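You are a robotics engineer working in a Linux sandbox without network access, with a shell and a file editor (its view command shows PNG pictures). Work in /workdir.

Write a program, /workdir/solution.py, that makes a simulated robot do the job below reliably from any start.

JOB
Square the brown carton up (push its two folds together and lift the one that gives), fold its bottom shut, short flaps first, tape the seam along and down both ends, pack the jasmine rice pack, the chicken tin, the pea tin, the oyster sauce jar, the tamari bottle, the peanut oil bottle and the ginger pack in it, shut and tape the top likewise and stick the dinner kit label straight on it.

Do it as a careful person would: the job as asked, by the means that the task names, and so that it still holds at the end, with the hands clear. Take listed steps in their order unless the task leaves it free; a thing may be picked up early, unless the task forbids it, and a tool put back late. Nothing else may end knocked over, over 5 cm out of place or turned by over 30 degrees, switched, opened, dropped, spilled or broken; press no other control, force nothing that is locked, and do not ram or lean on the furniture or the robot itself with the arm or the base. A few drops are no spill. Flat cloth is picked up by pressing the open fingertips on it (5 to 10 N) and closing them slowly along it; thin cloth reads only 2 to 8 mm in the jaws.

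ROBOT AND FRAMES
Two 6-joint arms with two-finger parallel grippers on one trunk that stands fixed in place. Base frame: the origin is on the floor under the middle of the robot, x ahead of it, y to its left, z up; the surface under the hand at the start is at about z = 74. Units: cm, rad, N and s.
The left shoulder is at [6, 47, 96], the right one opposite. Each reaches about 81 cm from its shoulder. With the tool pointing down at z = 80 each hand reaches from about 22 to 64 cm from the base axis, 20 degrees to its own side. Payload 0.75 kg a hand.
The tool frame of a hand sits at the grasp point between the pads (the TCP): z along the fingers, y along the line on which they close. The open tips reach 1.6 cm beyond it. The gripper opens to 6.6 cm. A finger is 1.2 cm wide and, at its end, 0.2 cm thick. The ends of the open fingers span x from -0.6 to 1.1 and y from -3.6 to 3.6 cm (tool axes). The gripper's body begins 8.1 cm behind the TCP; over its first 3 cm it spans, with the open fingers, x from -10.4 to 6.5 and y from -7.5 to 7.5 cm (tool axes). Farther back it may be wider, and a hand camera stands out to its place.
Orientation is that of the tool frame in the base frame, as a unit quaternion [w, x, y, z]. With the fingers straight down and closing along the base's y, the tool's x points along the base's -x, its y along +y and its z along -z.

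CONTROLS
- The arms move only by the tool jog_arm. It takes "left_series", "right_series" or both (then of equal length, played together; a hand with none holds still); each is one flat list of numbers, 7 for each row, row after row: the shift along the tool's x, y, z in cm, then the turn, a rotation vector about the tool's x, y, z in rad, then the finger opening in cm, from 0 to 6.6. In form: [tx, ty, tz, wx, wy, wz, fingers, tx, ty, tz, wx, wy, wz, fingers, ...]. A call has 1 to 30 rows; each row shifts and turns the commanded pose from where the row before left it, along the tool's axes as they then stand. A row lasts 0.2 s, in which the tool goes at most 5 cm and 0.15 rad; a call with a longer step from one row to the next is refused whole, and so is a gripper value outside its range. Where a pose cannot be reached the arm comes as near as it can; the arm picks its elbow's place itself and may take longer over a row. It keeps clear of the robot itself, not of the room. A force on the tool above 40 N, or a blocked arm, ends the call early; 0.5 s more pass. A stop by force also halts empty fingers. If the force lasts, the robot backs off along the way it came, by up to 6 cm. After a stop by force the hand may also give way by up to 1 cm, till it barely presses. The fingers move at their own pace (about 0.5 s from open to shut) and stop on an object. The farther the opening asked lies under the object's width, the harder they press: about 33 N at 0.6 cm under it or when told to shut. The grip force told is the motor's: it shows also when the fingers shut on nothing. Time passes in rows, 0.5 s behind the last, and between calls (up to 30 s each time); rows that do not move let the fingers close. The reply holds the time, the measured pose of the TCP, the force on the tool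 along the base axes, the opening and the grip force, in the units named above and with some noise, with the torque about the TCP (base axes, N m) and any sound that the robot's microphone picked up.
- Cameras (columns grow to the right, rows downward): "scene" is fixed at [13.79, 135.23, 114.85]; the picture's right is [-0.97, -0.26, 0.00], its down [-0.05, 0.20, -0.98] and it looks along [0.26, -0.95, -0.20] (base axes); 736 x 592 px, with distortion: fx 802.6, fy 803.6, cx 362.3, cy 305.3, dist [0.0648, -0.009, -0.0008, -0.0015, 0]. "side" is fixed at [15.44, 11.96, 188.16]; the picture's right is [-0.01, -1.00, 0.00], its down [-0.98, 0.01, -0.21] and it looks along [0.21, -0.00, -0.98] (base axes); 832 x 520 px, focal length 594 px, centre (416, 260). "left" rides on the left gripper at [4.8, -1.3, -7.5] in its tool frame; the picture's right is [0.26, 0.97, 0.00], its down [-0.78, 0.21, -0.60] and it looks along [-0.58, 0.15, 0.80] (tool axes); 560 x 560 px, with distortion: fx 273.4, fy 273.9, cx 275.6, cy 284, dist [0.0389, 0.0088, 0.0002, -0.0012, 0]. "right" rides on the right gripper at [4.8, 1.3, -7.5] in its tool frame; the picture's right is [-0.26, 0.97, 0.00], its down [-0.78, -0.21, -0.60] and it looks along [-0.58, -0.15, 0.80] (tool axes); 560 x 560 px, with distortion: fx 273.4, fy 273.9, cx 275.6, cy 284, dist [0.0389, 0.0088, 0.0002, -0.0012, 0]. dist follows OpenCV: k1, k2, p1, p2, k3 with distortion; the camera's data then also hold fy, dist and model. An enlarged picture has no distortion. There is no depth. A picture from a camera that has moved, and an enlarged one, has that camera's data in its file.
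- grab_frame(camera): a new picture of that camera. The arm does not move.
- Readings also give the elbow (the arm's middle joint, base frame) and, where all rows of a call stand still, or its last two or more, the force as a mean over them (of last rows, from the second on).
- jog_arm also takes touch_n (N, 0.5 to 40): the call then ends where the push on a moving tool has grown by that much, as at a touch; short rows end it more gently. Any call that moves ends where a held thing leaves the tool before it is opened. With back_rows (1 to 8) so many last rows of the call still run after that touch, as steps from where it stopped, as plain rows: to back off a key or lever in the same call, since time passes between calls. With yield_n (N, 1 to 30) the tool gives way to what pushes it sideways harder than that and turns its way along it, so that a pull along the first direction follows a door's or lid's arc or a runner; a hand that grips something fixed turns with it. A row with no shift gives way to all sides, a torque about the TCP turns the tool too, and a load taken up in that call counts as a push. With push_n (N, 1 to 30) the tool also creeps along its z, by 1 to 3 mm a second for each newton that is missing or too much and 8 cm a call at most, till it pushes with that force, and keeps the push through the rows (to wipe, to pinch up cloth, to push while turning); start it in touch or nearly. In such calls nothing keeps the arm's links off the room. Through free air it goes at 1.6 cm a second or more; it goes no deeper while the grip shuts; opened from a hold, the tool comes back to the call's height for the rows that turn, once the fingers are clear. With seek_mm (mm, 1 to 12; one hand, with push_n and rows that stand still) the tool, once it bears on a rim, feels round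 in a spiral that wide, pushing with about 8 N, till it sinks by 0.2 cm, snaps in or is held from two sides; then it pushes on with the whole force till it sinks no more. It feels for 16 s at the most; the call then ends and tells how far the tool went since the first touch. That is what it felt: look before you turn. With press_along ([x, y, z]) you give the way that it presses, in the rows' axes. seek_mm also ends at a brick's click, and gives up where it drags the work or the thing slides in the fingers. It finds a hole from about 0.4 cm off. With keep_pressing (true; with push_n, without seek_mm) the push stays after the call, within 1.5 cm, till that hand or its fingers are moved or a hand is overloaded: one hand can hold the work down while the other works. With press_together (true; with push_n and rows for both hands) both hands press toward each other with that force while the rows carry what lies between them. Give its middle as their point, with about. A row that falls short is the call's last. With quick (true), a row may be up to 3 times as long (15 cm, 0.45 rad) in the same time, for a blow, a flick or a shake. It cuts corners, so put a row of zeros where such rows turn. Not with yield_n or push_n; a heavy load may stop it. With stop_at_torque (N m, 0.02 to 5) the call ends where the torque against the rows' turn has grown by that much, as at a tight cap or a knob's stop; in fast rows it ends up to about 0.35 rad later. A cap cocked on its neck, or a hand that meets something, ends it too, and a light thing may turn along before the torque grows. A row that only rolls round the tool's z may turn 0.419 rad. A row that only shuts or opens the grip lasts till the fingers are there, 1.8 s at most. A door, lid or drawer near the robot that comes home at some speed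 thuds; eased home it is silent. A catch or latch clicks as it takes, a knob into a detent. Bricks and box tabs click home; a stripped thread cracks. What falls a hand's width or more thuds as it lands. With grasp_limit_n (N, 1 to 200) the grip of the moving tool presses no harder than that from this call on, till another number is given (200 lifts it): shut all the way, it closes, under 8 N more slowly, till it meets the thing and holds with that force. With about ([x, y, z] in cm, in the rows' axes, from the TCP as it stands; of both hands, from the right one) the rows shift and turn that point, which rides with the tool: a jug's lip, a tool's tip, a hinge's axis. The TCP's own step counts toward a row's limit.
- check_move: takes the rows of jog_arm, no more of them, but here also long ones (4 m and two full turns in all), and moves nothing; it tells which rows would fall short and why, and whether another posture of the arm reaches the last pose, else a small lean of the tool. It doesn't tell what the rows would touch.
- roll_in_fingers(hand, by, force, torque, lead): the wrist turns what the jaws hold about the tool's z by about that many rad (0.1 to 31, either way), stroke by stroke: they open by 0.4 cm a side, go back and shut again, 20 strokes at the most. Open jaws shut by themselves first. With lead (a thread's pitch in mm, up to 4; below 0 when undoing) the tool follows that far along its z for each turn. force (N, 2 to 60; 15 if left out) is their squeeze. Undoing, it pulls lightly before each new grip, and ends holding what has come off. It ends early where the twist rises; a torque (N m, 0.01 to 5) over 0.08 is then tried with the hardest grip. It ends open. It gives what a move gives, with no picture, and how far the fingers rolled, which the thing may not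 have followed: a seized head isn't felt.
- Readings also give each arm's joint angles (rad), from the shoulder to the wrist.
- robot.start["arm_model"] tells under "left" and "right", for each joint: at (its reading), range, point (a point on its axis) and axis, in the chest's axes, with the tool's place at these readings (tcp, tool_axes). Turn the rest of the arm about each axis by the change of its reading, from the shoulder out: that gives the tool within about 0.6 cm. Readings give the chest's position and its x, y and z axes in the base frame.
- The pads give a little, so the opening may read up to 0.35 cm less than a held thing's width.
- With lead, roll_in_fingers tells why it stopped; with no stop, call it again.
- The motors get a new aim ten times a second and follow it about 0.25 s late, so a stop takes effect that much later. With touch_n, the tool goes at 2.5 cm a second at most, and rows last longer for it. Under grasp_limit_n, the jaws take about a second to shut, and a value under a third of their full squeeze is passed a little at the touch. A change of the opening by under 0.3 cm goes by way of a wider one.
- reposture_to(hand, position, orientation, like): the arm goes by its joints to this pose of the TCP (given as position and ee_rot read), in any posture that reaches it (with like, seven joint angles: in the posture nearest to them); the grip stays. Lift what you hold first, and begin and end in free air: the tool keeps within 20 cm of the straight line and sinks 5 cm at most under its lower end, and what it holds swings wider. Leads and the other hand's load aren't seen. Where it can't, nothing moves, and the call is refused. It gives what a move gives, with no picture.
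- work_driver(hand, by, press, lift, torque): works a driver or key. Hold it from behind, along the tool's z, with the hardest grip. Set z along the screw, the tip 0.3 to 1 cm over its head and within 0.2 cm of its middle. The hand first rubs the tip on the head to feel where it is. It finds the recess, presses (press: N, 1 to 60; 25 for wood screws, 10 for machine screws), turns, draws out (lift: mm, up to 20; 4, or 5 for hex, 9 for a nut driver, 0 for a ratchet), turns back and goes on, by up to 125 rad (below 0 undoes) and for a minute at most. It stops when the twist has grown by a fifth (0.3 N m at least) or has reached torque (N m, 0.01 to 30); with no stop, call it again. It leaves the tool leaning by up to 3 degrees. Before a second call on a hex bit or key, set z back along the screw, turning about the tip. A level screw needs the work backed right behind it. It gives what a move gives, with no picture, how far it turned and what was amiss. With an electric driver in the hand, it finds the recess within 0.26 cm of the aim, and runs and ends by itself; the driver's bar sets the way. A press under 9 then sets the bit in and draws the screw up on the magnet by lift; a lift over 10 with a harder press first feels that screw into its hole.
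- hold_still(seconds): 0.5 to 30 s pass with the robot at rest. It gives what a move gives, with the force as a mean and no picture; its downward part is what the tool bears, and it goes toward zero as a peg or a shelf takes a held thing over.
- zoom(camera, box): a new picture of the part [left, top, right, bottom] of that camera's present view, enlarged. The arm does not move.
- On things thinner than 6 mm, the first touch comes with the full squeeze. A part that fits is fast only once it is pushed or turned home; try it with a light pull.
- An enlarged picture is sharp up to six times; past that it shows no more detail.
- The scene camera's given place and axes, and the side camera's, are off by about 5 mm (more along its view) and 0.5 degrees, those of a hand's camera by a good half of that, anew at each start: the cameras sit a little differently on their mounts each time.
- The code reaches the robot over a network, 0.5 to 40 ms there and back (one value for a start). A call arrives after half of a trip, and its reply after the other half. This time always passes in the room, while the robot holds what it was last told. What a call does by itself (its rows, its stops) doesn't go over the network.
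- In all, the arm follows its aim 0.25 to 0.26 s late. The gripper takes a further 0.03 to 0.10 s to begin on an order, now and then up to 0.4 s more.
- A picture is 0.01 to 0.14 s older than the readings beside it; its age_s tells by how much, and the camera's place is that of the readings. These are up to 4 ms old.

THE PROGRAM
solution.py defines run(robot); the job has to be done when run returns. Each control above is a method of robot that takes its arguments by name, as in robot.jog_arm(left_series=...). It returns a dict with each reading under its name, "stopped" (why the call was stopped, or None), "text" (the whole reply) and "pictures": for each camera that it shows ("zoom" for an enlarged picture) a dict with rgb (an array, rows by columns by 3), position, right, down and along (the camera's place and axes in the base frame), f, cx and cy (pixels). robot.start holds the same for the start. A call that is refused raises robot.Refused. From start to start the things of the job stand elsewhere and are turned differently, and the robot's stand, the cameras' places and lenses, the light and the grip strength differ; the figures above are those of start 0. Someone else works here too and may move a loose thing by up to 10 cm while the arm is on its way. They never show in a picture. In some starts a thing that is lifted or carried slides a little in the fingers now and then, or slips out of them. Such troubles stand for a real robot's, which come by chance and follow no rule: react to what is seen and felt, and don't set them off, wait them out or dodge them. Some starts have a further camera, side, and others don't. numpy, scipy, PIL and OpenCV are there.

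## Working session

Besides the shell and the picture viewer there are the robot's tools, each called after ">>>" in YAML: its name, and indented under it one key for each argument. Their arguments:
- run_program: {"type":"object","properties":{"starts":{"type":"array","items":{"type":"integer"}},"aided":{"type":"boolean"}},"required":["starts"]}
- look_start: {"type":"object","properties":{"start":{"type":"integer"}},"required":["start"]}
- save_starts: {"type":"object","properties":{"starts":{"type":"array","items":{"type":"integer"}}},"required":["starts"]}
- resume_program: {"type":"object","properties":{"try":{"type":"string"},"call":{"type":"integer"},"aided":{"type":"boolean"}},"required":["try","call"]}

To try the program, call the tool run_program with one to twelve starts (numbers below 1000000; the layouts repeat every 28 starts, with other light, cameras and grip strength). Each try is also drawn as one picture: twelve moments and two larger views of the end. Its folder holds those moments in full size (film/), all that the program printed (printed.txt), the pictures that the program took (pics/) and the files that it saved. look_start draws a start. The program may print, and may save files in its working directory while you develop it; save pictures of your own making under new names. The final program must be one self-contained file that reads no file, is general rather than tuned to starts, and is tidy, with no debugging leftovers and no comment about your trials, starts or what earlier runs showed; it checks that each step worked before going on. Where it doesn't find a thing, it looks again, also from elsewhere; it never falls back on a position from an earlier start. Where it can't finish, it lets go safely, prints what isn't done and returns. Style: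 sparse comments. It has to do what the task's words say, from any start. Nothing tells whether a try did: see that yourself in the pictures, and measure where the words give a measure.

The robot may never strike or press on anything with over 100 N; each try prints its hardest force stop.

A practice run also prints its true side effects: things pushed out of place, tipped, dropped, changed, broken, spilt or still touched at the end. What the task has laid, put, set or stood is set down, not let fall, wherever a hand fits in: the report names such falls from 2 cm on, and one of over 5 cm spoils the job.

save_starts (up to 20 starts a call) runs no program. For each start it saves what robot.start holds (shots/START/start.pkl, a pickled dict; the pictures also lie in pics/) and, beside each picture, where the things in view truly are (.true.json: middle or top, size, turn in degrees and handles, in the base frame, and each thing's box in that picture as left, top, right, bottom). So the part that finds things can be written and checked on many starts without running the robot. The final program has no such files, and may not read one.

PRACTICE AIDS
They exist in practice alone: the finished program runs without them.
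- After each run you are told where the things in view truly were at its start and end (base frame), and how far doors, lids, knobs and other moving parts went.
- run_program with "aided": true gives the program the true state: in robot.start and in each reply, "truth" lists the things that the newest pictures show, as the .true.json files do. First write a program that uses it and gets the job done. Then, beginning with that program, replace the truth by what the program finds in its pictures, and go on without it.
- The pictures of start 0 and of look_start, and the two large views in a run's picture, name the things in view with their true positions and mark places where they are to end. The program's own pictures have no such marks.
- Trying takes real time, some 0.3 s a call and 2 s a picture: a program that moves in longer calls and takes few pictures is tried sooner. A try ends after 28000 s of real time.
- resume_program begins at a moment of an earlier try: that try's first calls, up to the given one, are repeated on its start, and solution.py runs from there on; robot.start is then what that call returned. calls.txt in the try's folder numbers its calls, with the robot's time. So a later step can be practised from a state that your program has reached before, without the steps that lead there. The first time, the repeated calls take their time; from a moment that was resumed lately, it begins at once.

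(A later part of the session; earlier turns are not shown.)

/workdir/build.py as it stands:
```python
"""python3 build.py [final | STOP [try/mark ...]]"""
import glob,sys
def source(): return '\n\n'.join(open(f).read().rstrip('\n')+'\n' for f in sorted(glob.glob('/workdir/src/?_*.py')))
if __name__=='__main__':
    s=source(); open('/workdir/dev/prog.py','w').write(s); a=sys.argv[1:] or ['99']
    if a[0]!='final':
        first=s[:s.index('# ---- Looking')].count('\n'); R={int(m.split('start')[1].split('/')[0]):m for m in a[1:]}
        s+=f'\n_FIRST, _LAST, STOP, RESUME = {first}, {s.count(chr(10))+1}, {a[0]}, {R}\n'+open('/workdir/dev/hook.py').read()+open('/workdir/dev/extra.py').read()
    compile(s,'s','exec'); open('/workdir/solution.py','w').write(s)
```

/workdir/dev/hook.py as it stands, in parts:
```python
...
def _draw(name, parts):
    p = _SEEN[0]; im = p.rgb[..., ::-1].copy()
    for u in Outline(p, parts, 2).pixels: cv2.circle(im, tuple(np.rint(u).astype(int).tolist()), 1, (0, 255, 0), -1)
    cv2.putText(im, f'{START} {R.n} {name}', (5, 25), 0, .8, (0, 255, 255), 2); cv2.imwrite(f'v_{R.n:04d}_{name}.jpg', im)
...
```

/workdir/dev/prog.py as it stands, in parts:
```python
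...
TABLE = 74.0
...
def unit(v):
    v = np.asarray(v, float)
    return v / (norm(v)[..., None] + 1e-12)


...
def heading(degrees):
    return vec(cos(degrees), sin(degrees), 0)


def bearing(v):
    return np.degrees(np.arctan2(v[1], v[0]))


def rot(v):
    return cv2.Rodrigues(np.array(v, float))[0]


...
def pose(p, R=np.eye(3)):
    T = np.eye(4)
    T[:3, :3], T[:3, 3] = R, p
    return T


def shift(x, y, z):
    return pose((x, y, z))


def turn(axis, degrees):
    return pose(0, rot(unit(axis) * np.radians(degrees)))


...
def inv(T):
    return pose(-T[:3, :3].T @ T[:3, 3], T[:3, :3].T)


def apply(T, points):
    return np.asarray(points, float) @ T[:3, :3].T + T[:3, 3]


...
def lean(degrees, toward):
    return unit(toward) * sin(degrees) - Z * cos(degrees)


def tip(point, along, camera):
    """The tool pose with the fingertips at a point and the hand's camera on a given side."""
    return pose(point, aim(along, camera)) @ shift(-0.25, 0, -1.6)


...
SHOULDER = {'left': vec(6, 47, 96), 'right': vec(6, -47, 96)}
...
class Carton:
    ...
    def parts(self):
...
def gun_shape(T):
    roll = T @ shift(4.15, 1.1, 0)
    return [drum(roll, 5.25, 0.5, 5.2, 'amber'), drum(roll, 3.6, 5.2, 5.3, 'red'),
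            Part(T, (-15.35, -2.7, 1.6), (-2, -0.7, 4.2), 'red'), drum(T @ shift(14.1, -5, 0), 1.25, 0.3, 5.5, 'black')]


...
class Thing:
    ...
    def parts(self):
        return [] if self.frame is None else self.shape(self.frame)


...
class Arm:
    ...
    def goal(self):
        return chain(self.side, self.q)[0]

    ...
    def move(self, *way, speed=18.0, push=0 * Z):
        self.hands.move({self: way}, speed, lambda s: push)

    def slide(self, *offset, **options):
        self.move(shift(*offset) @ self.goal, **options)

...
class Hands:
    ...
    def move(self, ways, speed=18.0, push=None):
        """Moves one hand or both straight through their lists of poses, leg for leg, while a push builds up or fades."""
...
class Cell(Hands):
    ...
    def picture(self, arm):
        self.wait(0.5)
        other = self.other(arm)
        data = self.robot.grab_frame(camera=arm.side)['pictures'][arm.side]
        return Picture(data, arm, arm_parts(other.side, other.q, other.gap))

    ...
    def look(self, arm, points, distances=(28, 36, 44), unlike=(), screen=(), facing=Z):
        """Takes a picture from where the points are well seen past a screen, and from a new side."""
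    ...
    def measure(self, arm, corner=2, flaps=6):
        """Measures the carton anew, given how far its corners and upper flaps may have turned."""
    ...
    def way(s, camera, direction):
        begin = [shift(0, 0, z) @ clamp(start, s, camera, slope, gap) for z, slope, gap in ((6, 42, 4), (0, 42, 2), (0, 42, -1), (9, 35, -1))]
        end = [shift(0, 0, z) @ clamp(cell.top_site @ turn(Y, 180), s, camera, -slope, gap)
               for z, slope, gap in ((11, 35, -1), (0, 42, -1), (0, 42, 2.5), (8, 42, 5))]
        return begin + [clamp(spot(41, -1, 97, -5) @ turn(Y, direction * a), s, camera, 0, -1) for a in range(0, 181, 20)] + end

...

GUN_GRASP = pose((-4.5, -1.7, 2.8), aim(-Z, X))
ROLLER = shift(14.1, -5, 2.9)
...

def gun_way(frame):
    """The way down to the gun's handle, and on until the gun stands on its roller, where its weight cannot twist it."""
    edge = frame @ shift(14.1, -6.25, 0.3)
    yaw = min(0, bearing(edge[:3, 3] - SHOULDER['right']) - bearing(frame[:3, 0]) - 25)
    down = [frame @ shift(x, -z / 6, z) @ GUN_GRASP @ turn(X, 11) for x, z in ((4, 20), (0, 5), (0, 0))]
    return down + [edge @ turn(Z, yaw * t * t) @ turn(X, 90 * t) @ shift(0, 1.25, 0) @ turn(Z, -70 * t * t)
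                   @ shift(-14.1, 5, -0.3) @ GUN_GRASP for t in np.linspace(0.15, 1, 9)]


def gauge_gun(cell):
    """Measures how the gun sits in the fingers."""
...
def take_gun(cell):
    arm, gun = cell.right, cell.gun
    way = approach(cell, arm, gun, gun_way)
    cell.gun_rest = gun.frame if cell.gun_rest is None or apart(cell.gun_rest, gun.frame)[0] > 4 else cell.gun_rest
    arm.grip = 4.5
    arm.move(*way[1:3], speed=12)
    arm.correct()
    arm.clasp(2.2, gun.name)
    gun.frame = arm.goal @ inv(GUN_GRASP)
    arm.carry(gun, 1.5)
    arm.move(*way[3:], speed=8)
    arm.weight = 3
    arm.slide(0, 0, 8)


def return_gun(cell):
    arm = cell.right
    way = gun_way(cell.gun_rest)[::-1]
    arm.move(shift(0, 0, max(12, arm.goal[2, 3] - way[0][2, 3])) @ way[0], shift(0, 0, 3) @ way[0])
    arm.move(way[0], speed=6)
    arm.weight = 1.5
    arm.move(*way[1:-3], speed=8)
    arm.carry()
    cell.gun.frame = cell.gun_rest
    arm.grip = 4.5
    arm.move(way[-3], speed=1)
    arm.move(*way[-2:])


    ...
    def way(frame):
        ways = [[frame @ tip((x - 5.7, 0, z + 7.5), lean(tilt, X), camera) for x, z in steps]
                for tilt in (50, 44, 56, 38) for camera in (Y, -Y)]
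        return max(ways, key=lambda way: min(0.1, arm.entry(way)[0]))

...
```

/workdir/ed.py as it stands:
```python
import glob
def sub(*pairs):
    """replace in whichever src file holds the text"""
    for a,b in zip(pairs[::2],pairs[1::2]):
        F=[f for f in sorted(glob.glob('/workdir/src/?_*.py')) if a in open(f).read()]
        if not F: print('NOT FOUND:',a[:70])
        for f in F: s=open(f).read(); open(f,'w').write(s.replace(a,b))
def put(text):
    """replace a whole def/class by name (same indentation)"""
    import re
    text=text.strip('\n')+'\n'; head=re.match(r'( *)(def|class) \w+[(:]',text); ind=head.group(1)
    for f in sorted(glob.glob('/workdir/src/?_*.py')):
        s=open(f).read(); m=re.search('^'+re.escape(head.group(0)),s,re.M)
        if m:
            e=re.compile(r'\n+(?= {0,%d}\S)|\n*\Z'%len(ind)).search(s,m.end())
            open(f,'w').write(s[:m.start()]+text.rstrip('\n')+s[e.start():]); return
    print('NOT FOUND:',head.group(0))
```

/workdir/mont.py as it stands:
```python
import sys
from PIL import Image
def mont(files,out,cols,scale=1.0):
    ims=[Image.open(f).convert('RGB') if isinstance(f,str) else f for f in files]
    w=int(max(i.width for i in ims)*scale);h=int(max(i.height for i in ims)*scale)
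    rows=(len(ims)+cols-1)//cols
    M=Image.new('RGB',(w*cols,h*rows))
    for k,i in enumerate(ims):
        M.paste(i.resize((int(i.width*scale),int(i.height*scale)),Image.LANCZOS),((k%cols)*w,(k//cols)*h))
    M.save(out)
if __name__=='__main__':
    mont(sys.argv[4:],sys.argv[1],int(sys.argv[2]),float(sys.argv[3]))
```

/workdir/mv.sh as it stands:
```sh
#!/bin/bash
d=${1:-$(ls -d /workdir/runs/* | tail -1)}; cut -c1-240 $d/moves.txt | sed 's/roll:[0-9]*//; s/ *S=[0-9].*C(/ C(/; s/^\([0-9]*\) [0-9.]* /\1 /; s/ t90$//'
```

View /workdir/v/a.jpg

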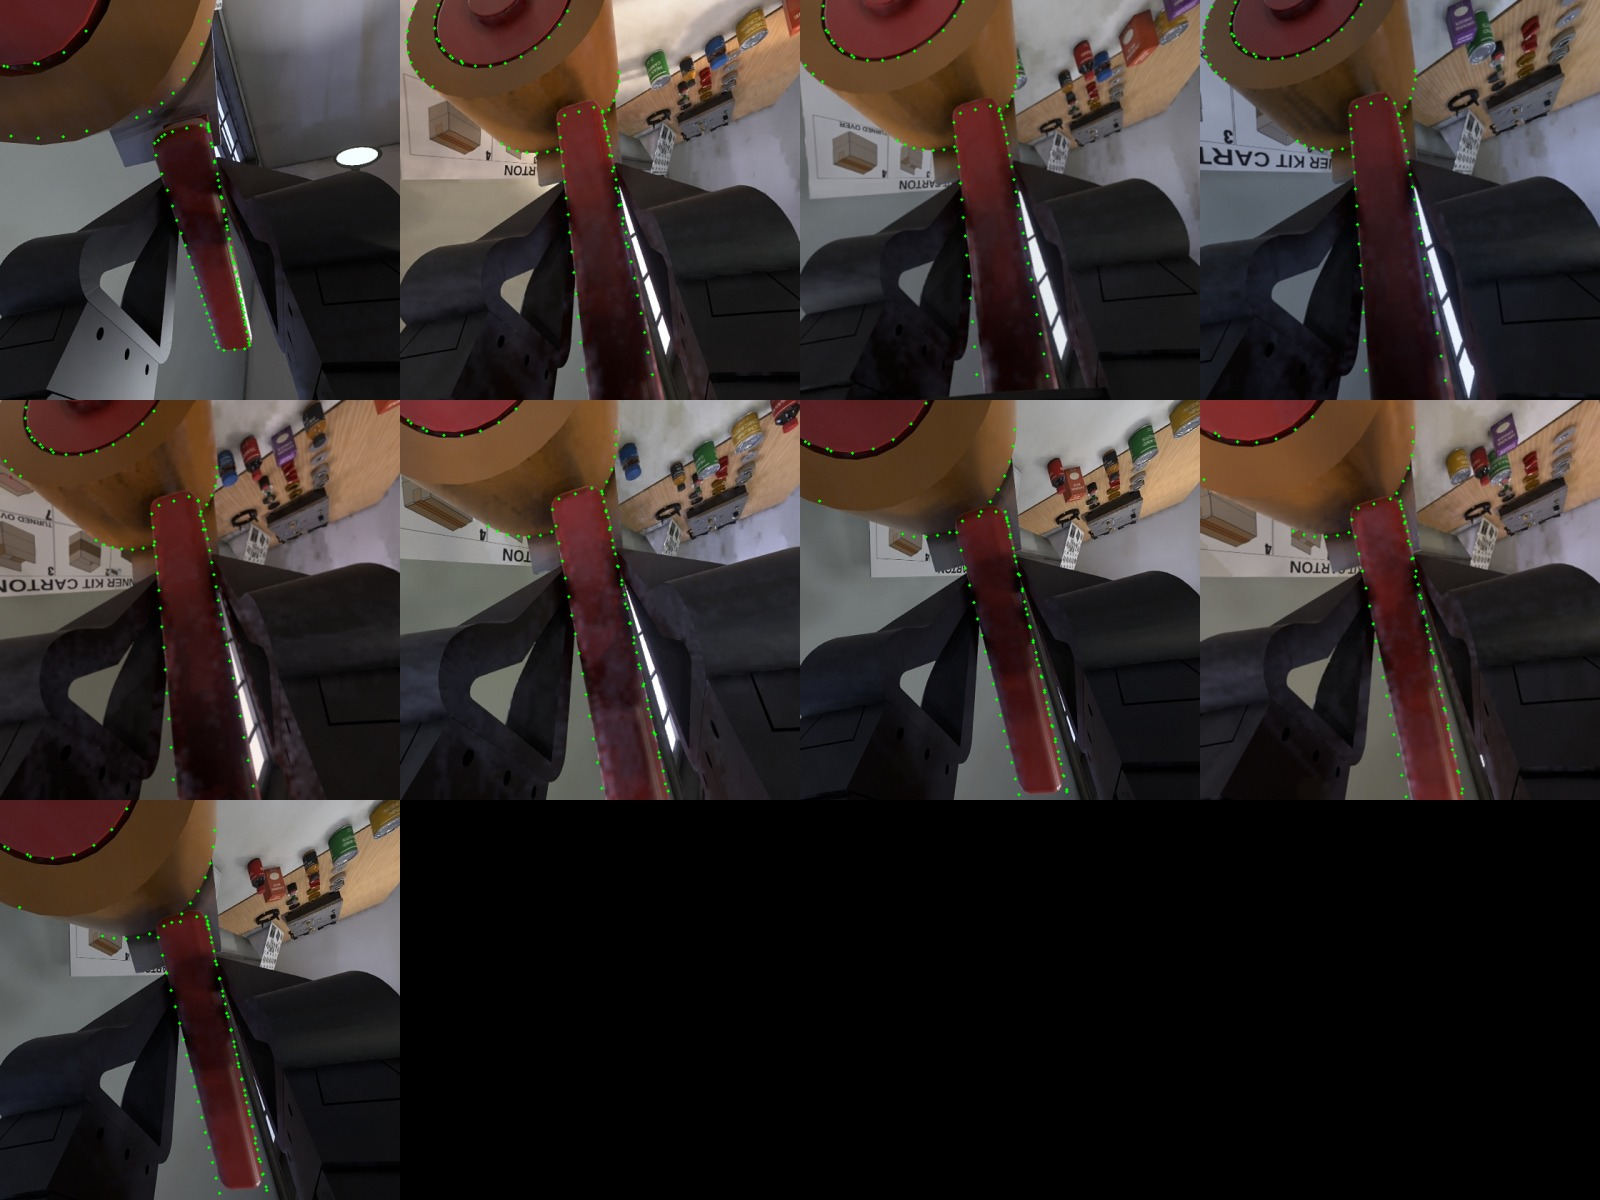

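```bash
cd /workdir; python3 - <<'E'
from ed import *
put('''
def gun_way(frame):
    """The way down to the gun's handle, and on until the gun is on its edge, where its weight cannot twist it."""
    edge = frame @ shift(14.1, -6.25, 0.3)
    yaw = min(0, bearing(edge[:3, 3] - SHOULDER['right']) - bearing(frame[:3, 0]) - 25)
    down = [frame @ shift(x, -z / 6, z) @ GUN_GRASP @ turn(X, 11) for x, z in ((4, 20), (0, 5), (0, 0))]
    return down + [edge @ shift(0, 0, 30 * max(0, t - 0.75)) @ turn(Z, yaw * t * t) @ turn(X, 90 * t) @ shift(0, 1.25, 0)
                   @ turn(Z, -40 * t * t) @ shift(-14.1, 5, -0.3) @ GUN_GRASP for t in np.linspace(0.125, 1, 8)]
''')
sub('''    arm.weight = 3
    arm.slide(0, 0, 8)
''','''    arm.weight = 3
''','''shift(0, 0, max(12, arm.goal[2, 3] - way[0][2, 3])) @ way[0], shift(0, 0, 3) @ way[0])
    arm.move(way[0], speed=6)
''','''shift(0, 0, cell.carton.top[2, 3] - TABLE) @ way[0], way[0])
''','pose((-4.5, -1.7, 2.8)','pose((-4.5, -1.7, 3)')
E
cat > dev/extra.py <<'E'
def tape(cell):
    def roller(x, z, angle, y=0, skew=0):
        return top @ pose((x, y, z), rot(Z*np.radians(skew)) @ np.column_stack([-Z, X, -Y])) @ turn(Z, angle) @ inv(right.hold @ ROLLER)
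    def roll(push, *steps, speed=4):
        right.move(*[roller(*step) for step in steps], speed=speed, push=top[:3, :3] @ push)
    left, right = cell.arms
    top = cell.carton.top
    left.move(*[top @ tip((-6, 0, .7), lean(40, heading(a)), -heading(a)) for a in (-45, -30, -15, 0)], speed=4)
    left.move(top @ tip((-6, 0, .3), lean(40, X), -X), push=-7*Z)
    cell.measure(right, 3, 1)
    top = cell.carton.top
    take_gun(cell)
    right.slide(0, 0, top[2, 3] - TABLE)
    roll(0 * X, (8, 4, 0), speed=15)
    cell.picture(left); _draw('L', gun_shape(right.at @ right.hold) + cell.carton.parts())
    gauge_gun(cell)
    t = R.now['red tape gun']; G = right.at @ right.hold
    u, v = unit(apply(G, (0, 0, 2.9)) - apply(G, (-9.35, -1.7, 2.9))), unit(np.array(t['centre']) - t['handles'][0])
    right.hold = inv(right.at) @ pose(t['centre'], rot(np.cross(u, v)) @ G[:3, :3]) @ shift(0, 0, -2.9)
    roll(0 * X, (14.2, 3, -30), (14.2, -4.5, -30), speed=8)
    cell.heard = ''
    for y in (2.1, 1.7, 1.3, .9, .5, 0):
        roll(0 * X, (13, -4, -30, y))
        roll(-5 * X, (11.8, -4, -32, y))
        roll(-5 * X, (11.8, -0.5, -32, y))
        roll(0 * X, (13, -0.5, -30, y))
        if cell.heard: break
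    roll(0 * X, (12.5, 3.6, -25), (7, 3.6, 0), (7, 2, 0))
    for f, x in ((2, 3.5), (4, 0)):
        roll(-f * Z, (x + 3.3, 1.8, 0)); roll(-f * Z, (x, 1.8, 0))
    cell.picture(left); _draw('L', gun_shape(right.at @ right.hold) + cell.carton.parts())
    roll(0 * X, (0, 5, 0), (6, 7, 0, -15), speed=10)
    right.slide(0, -10, 0)
    return_gun(cell)
    for f in (Z, top[:3, 0]):
        cell.look(right, apply(top, [(0, 0, 0), (11.5, 0, -5), (11.5, 0, 0)]), (24, 32), facing=f); _draw('t', cell.carton.parts()[:1])
    raise Exception('stop')
E
python3 build.py 8 064_start4/m7
```

```text
(no output)
```

>>> resume_program:
  try: "064_start4"
  call: 203
  aided: true

```text
start 4: the program ran to its end; ended at 386 s after 20 calls; force stops 0; side effects: kit carton back bottom is still touched; kit carton front bottom is still touched; kit gun is still touched; picture: runs/069_start4/film.png
truly, at the start (base frame, cm): brown carton middle [44.7, 13.0, 74.2], turned -90.0 degrees; jasmine rice pack middle [61.6, 50.4, 78.4], turned -43.0 degrees; brown carton inside top [39.7, 13.0, 82.3], turned -90.0 degrees; chicken tin middle [53.0, 29.6, 77.0], turned -158.0 degrees; pea tin middle [35.5, 29.0, 77.7], turned -3.0 degrees; oyster sauce jar middle [32.7, 40.2, 77.3], turned 85.0 degrees; tamari bottle middle [63.8, 40.1, 78.5], turned 74.0 degrees; peanut oil bottle middle [62.8, 27.7, 78.0], turned 22.0 degrees; ginger pack middle [29.8, 46.9, 77.0], turned 35.0 degrees; dinner kit label middle [66.7, -26.0, 81.5], turned -90.0 degrees; brown carton back bottom flap middle [35.1, -3.0, 75.1], turned to 0.0 degrees (shut 90.0, open 0.0); brown carton right bottom flap middle [35.5, -6.0, 74.5], turned to -0.0 degrees (shut 90.0, open 0.0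); brown carton front bottom flap middle [35.1, 13.0, 74.2], turned to 0.0 degrees (shut 90.0, open 0.0); brown carton left bottom flap middle [35.5, 16.0, 74.8], turned to 0.0 degrees (shut 90.0, open 0.0); brown carton back wall middle [44.7, -3.0, 75.1], turned to 178.0 degrees (shut 90.0, open 0.0); brown carton right wall middle [44.7, -6.0, 74.5], turned to 2.0 degrees (shut 90.0, open 0.0)
truly, at the end (base frame, cm): brown carton middle [42.8, 1.7, 87.7], turned 166.0 degrees; jasmine rice pack middle [61.6, 50.4, 78.4], turned -43.0 degrees; brown carton inside top [40.9, -6.2, 92.7], turned 166.0 degrees; chicken tin middle [33.9, 53.8, 77.0], turned -129.0 degrees; pea tin middle [42.7, 53.8, 77.7], turned 36.0 degrees; oyster sauce jar middle [32.7, 40.2, 77.3], turned 85.0 degrees; tamari bottle middle [63.8, 40.1, 78.5], turned 74.0 degrees; peanut oil bottle middle [50.3, 54.0, 78.0], turned 54.0 degrees; ginger pack middle [29.8, 46.9, 77.0], turned 35.0 degrees; dinner kit label middle [66.7, -26.0, 81.5], turned -90.0 degrees; brown carton right bottom flap middle [34.2, -4.5, 92.7], turned to 92.6 degrees (shut 90.0, open 0.0); red tape gun middle [53.5, -9.0, 111.4], turned 71.0 degrees; brown carton front bottom flap middle [41.8, -2.2, 93.3], turned to 90.3 degrees (shut 90.0, open 0.0); brown carton right wall middle [30.3, -3.7, 87.6], turned to 91.6 degrees (shut 90.0, open 0.0); brown carton back bottom flap middle [40.3, -10.3, 93.3], turned to 90.3 degrees (shut 90.0, open 0.0); brown carton back wall middle [39.4, -14.3, 87.7], turned to 88.4 degrees (shut 90.0, open 0.0)
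truly, parts that move: brown carton back bottom flap turns from 90 (shut) to 0 (open) degrees: 0 at the start, 0 to 90.3 on the way, 90.3 at the end; brown carton right bottom flap turns from 90 (shut) to 0 (open) degrees: -0 at the start, -0 to 92.6 on the way, 92.6 at the end; brown carton front bottom flap turns from 90 (shut) to 0 (open) degrees: 0 at the start, 0 to 90.4 on the way, 90.3 at the end; brown carton left bottom flap turns from 90 (shut) to 0 (open) degrees: 0 at the start, 0 to 90.5 on the way, 90.1 at the end; brown carton back wall turns from 90 (shut) to 0 (open) degrees: 178 at the start, 87.9 to 178 on the way, 88.4 at the end; brown carton right wall turns from 90 (shut) to 0 (open) degrees: 2 at the start, 2 to 92.1 on the way, 91.6 at the end
the right hand cannot reach [ 66. -11. 111.]
```

```bash
cd /workdir; ./mv.sh | sed 's/ C(.*//; s/ | r ([^)]*)//' | sed -n '8,70p'; d=$(ls -d runs/* | tail -1); rm v/a.jpg; python3 mont.py v/a.jpg 2 1 $d/v_*_[tL].jpg
```

```text
214 take_gun:1509 e(-0.1,-0.2,-0.1) F[3, 0, 3] g4.47
215 take_gun:1511 e(-0.1,-0.1,-0.1) F[2, -1, 9] g2.27
216 take_gun:1514 e(0.1,-0.3,-0.4) F[0, 0, -9] g2.18 R(25.3,-23.9,-10.7)T(26.0,-22.3,-10.8)t92
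217  e(0.0,-0.2,0.2) F[0, -1, -9] g2.18 R(25.4,-23.8,9.2)T(26.1,-22.1,9.0)t92
218  e(-0.4,-0.1,0.6) F[-12, -5, -6] g2.18 R(7.7,-0.0,4.6)T(7.8,1.2,3.9)t95
 gun 222 (0.2,0.1,-0.0) (0.8,2.0,0.4) sup 0.64 ('(0.3,0.6,0.2)', '(0.4,0.5,1.3)')
FAIL 7 tape the bottom Trouble('the right hand cannot reach [ 66. -11. 111.]') [('attempt', 1678), ('move', 481), ('move', 610), ('solve', 445), ('require', 21)]
```

View /workdir/v/a.jpg

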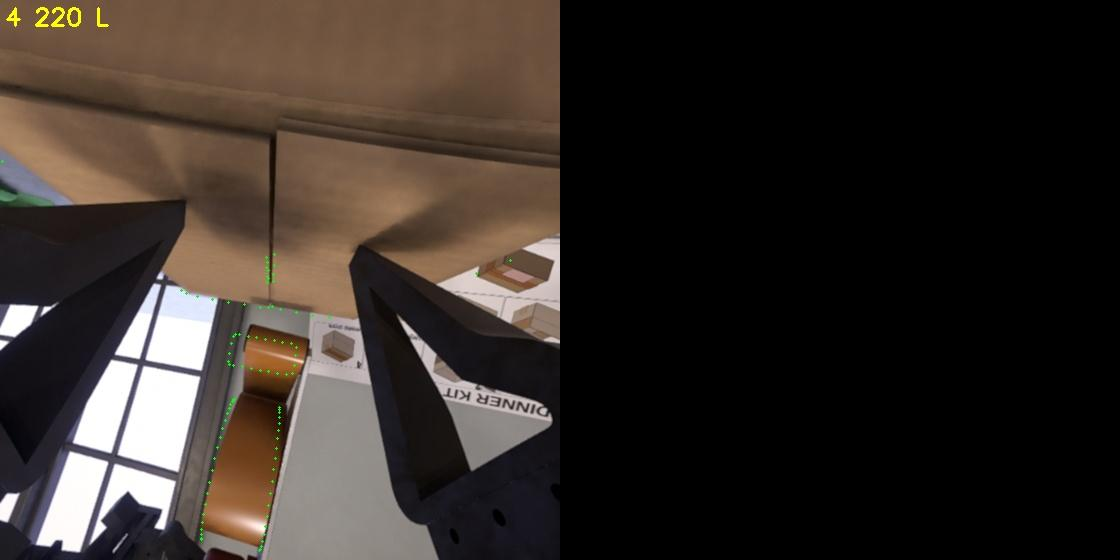

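```bash
cd /workdir; ls; wc -l src/*.py; cat dev/extra.py
```

```text
build.py
data
dev
ed.py
mont.py
mv.sh
pics
rep.sh
runs
shots
show.sh
solution.py
src
start0
summ.py
v
  174 src/a_kin.py
  202 src/b_shapes.py
  236 src/c_motion.py
  238 src/d_vision.py
  177 src/e_cell.py
  121 src/f_groceries.py
  300 src/g_carton.py
  174 src/h_tape.py
   51 src/i_run.py
 1673 total
def tape(cell):
    def roller(x, z, angle, y=0, skew=0):
        return top @ pose((x, y, z), rot(Z*np.radians(skew)) @ np.column_stack([-Z, X, -Y])) @ turn(Z, angle) @ inv(right.hold @ ROLLER)
    def roll(push, *steps, speed=4):
        right.move(*[roller(*step) for step in steps], speed=speed, push=top[:3, :3] @ push)
    left, right = cell.arms
    top = cell.carton.top
    left.move(*[top @ tip((-6, 0, .7), lean(40, heading(a)), -heading(a)) for a in (-45, -30, -15, 0)], speed=4)
    left.move(top @ tip((-6, 0, .3), lean(40, X), -X), push=-7*Z)
    cell.measure(right, 3, 1)
    top = cell.carton.top
    take_gun(cell)
    right.slide(0, 0, top[2, 3] - TABLE)
    roll(0 * X, (8, 4, 0), speed=15)
    cell.picture(left); _draw('L', gun_shape(right.at @ right.hold) + cell.carton.parts())
    gauge_gun(cell)
    t = R.now['red tape gun']; G = right.at @ right.hold
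    u, v = unit(apply(G, (0, 0, 2.9)) - apply(G, (-9.35, -1.7, 2.9))), unit(np.array(t['centre']) - t['handles'][0])
    right.hold = inv(right.at) @ pose(t['centre'], rot(np.cross(u, v)) @ G[:3, :3]) @ shift(0, 0, -2.9)
    roll(0 * X, (14.2, 3, -30), (14.2, -4.5, -30), speed=8)
    cell.heard = ''
    for y in (2.1, 1.7, 1.3, .9, .5, 0):
        roll(0 * X, (13, -4, -30, y))
        roll(-5 * X, (11.8, -4, -32, y))
        roll(-5 * X, (11.8, -0.5, -32, y))
        roll(0 * X, (13, -0.5, -30, y))
        if cell.heard: break
    roll(0 * X, (12.5, 3.6, -25), (7, 3.6, 0), (7, 2, 0))
    for f, x in ((2, 3.5), (4, 0)):
        roll(-f * Z, (x + 3.3, 1.8, 0)); roll(-f * Z, (x, 1.8, 0))
    cell.picture(left); _draw('L', gun_shape(right.at @ right.hold) + cell.carton.parts())
    roll(0 * X, (0, 5, 0), (6, 7, 0, -15), speed=10)
    right.slide(0, -10, 0)
    return_gun(cell)
    for f in (Z, top[:3, 0]):
        cell.look(right, apply(top, [(0, 0, 0), (11.5, 0, -5), (11.5, 0, 0)]), (24, 32), facing=f); _draw('t', cell.carton.parts()[:1])
    raise Exception('stop')
```

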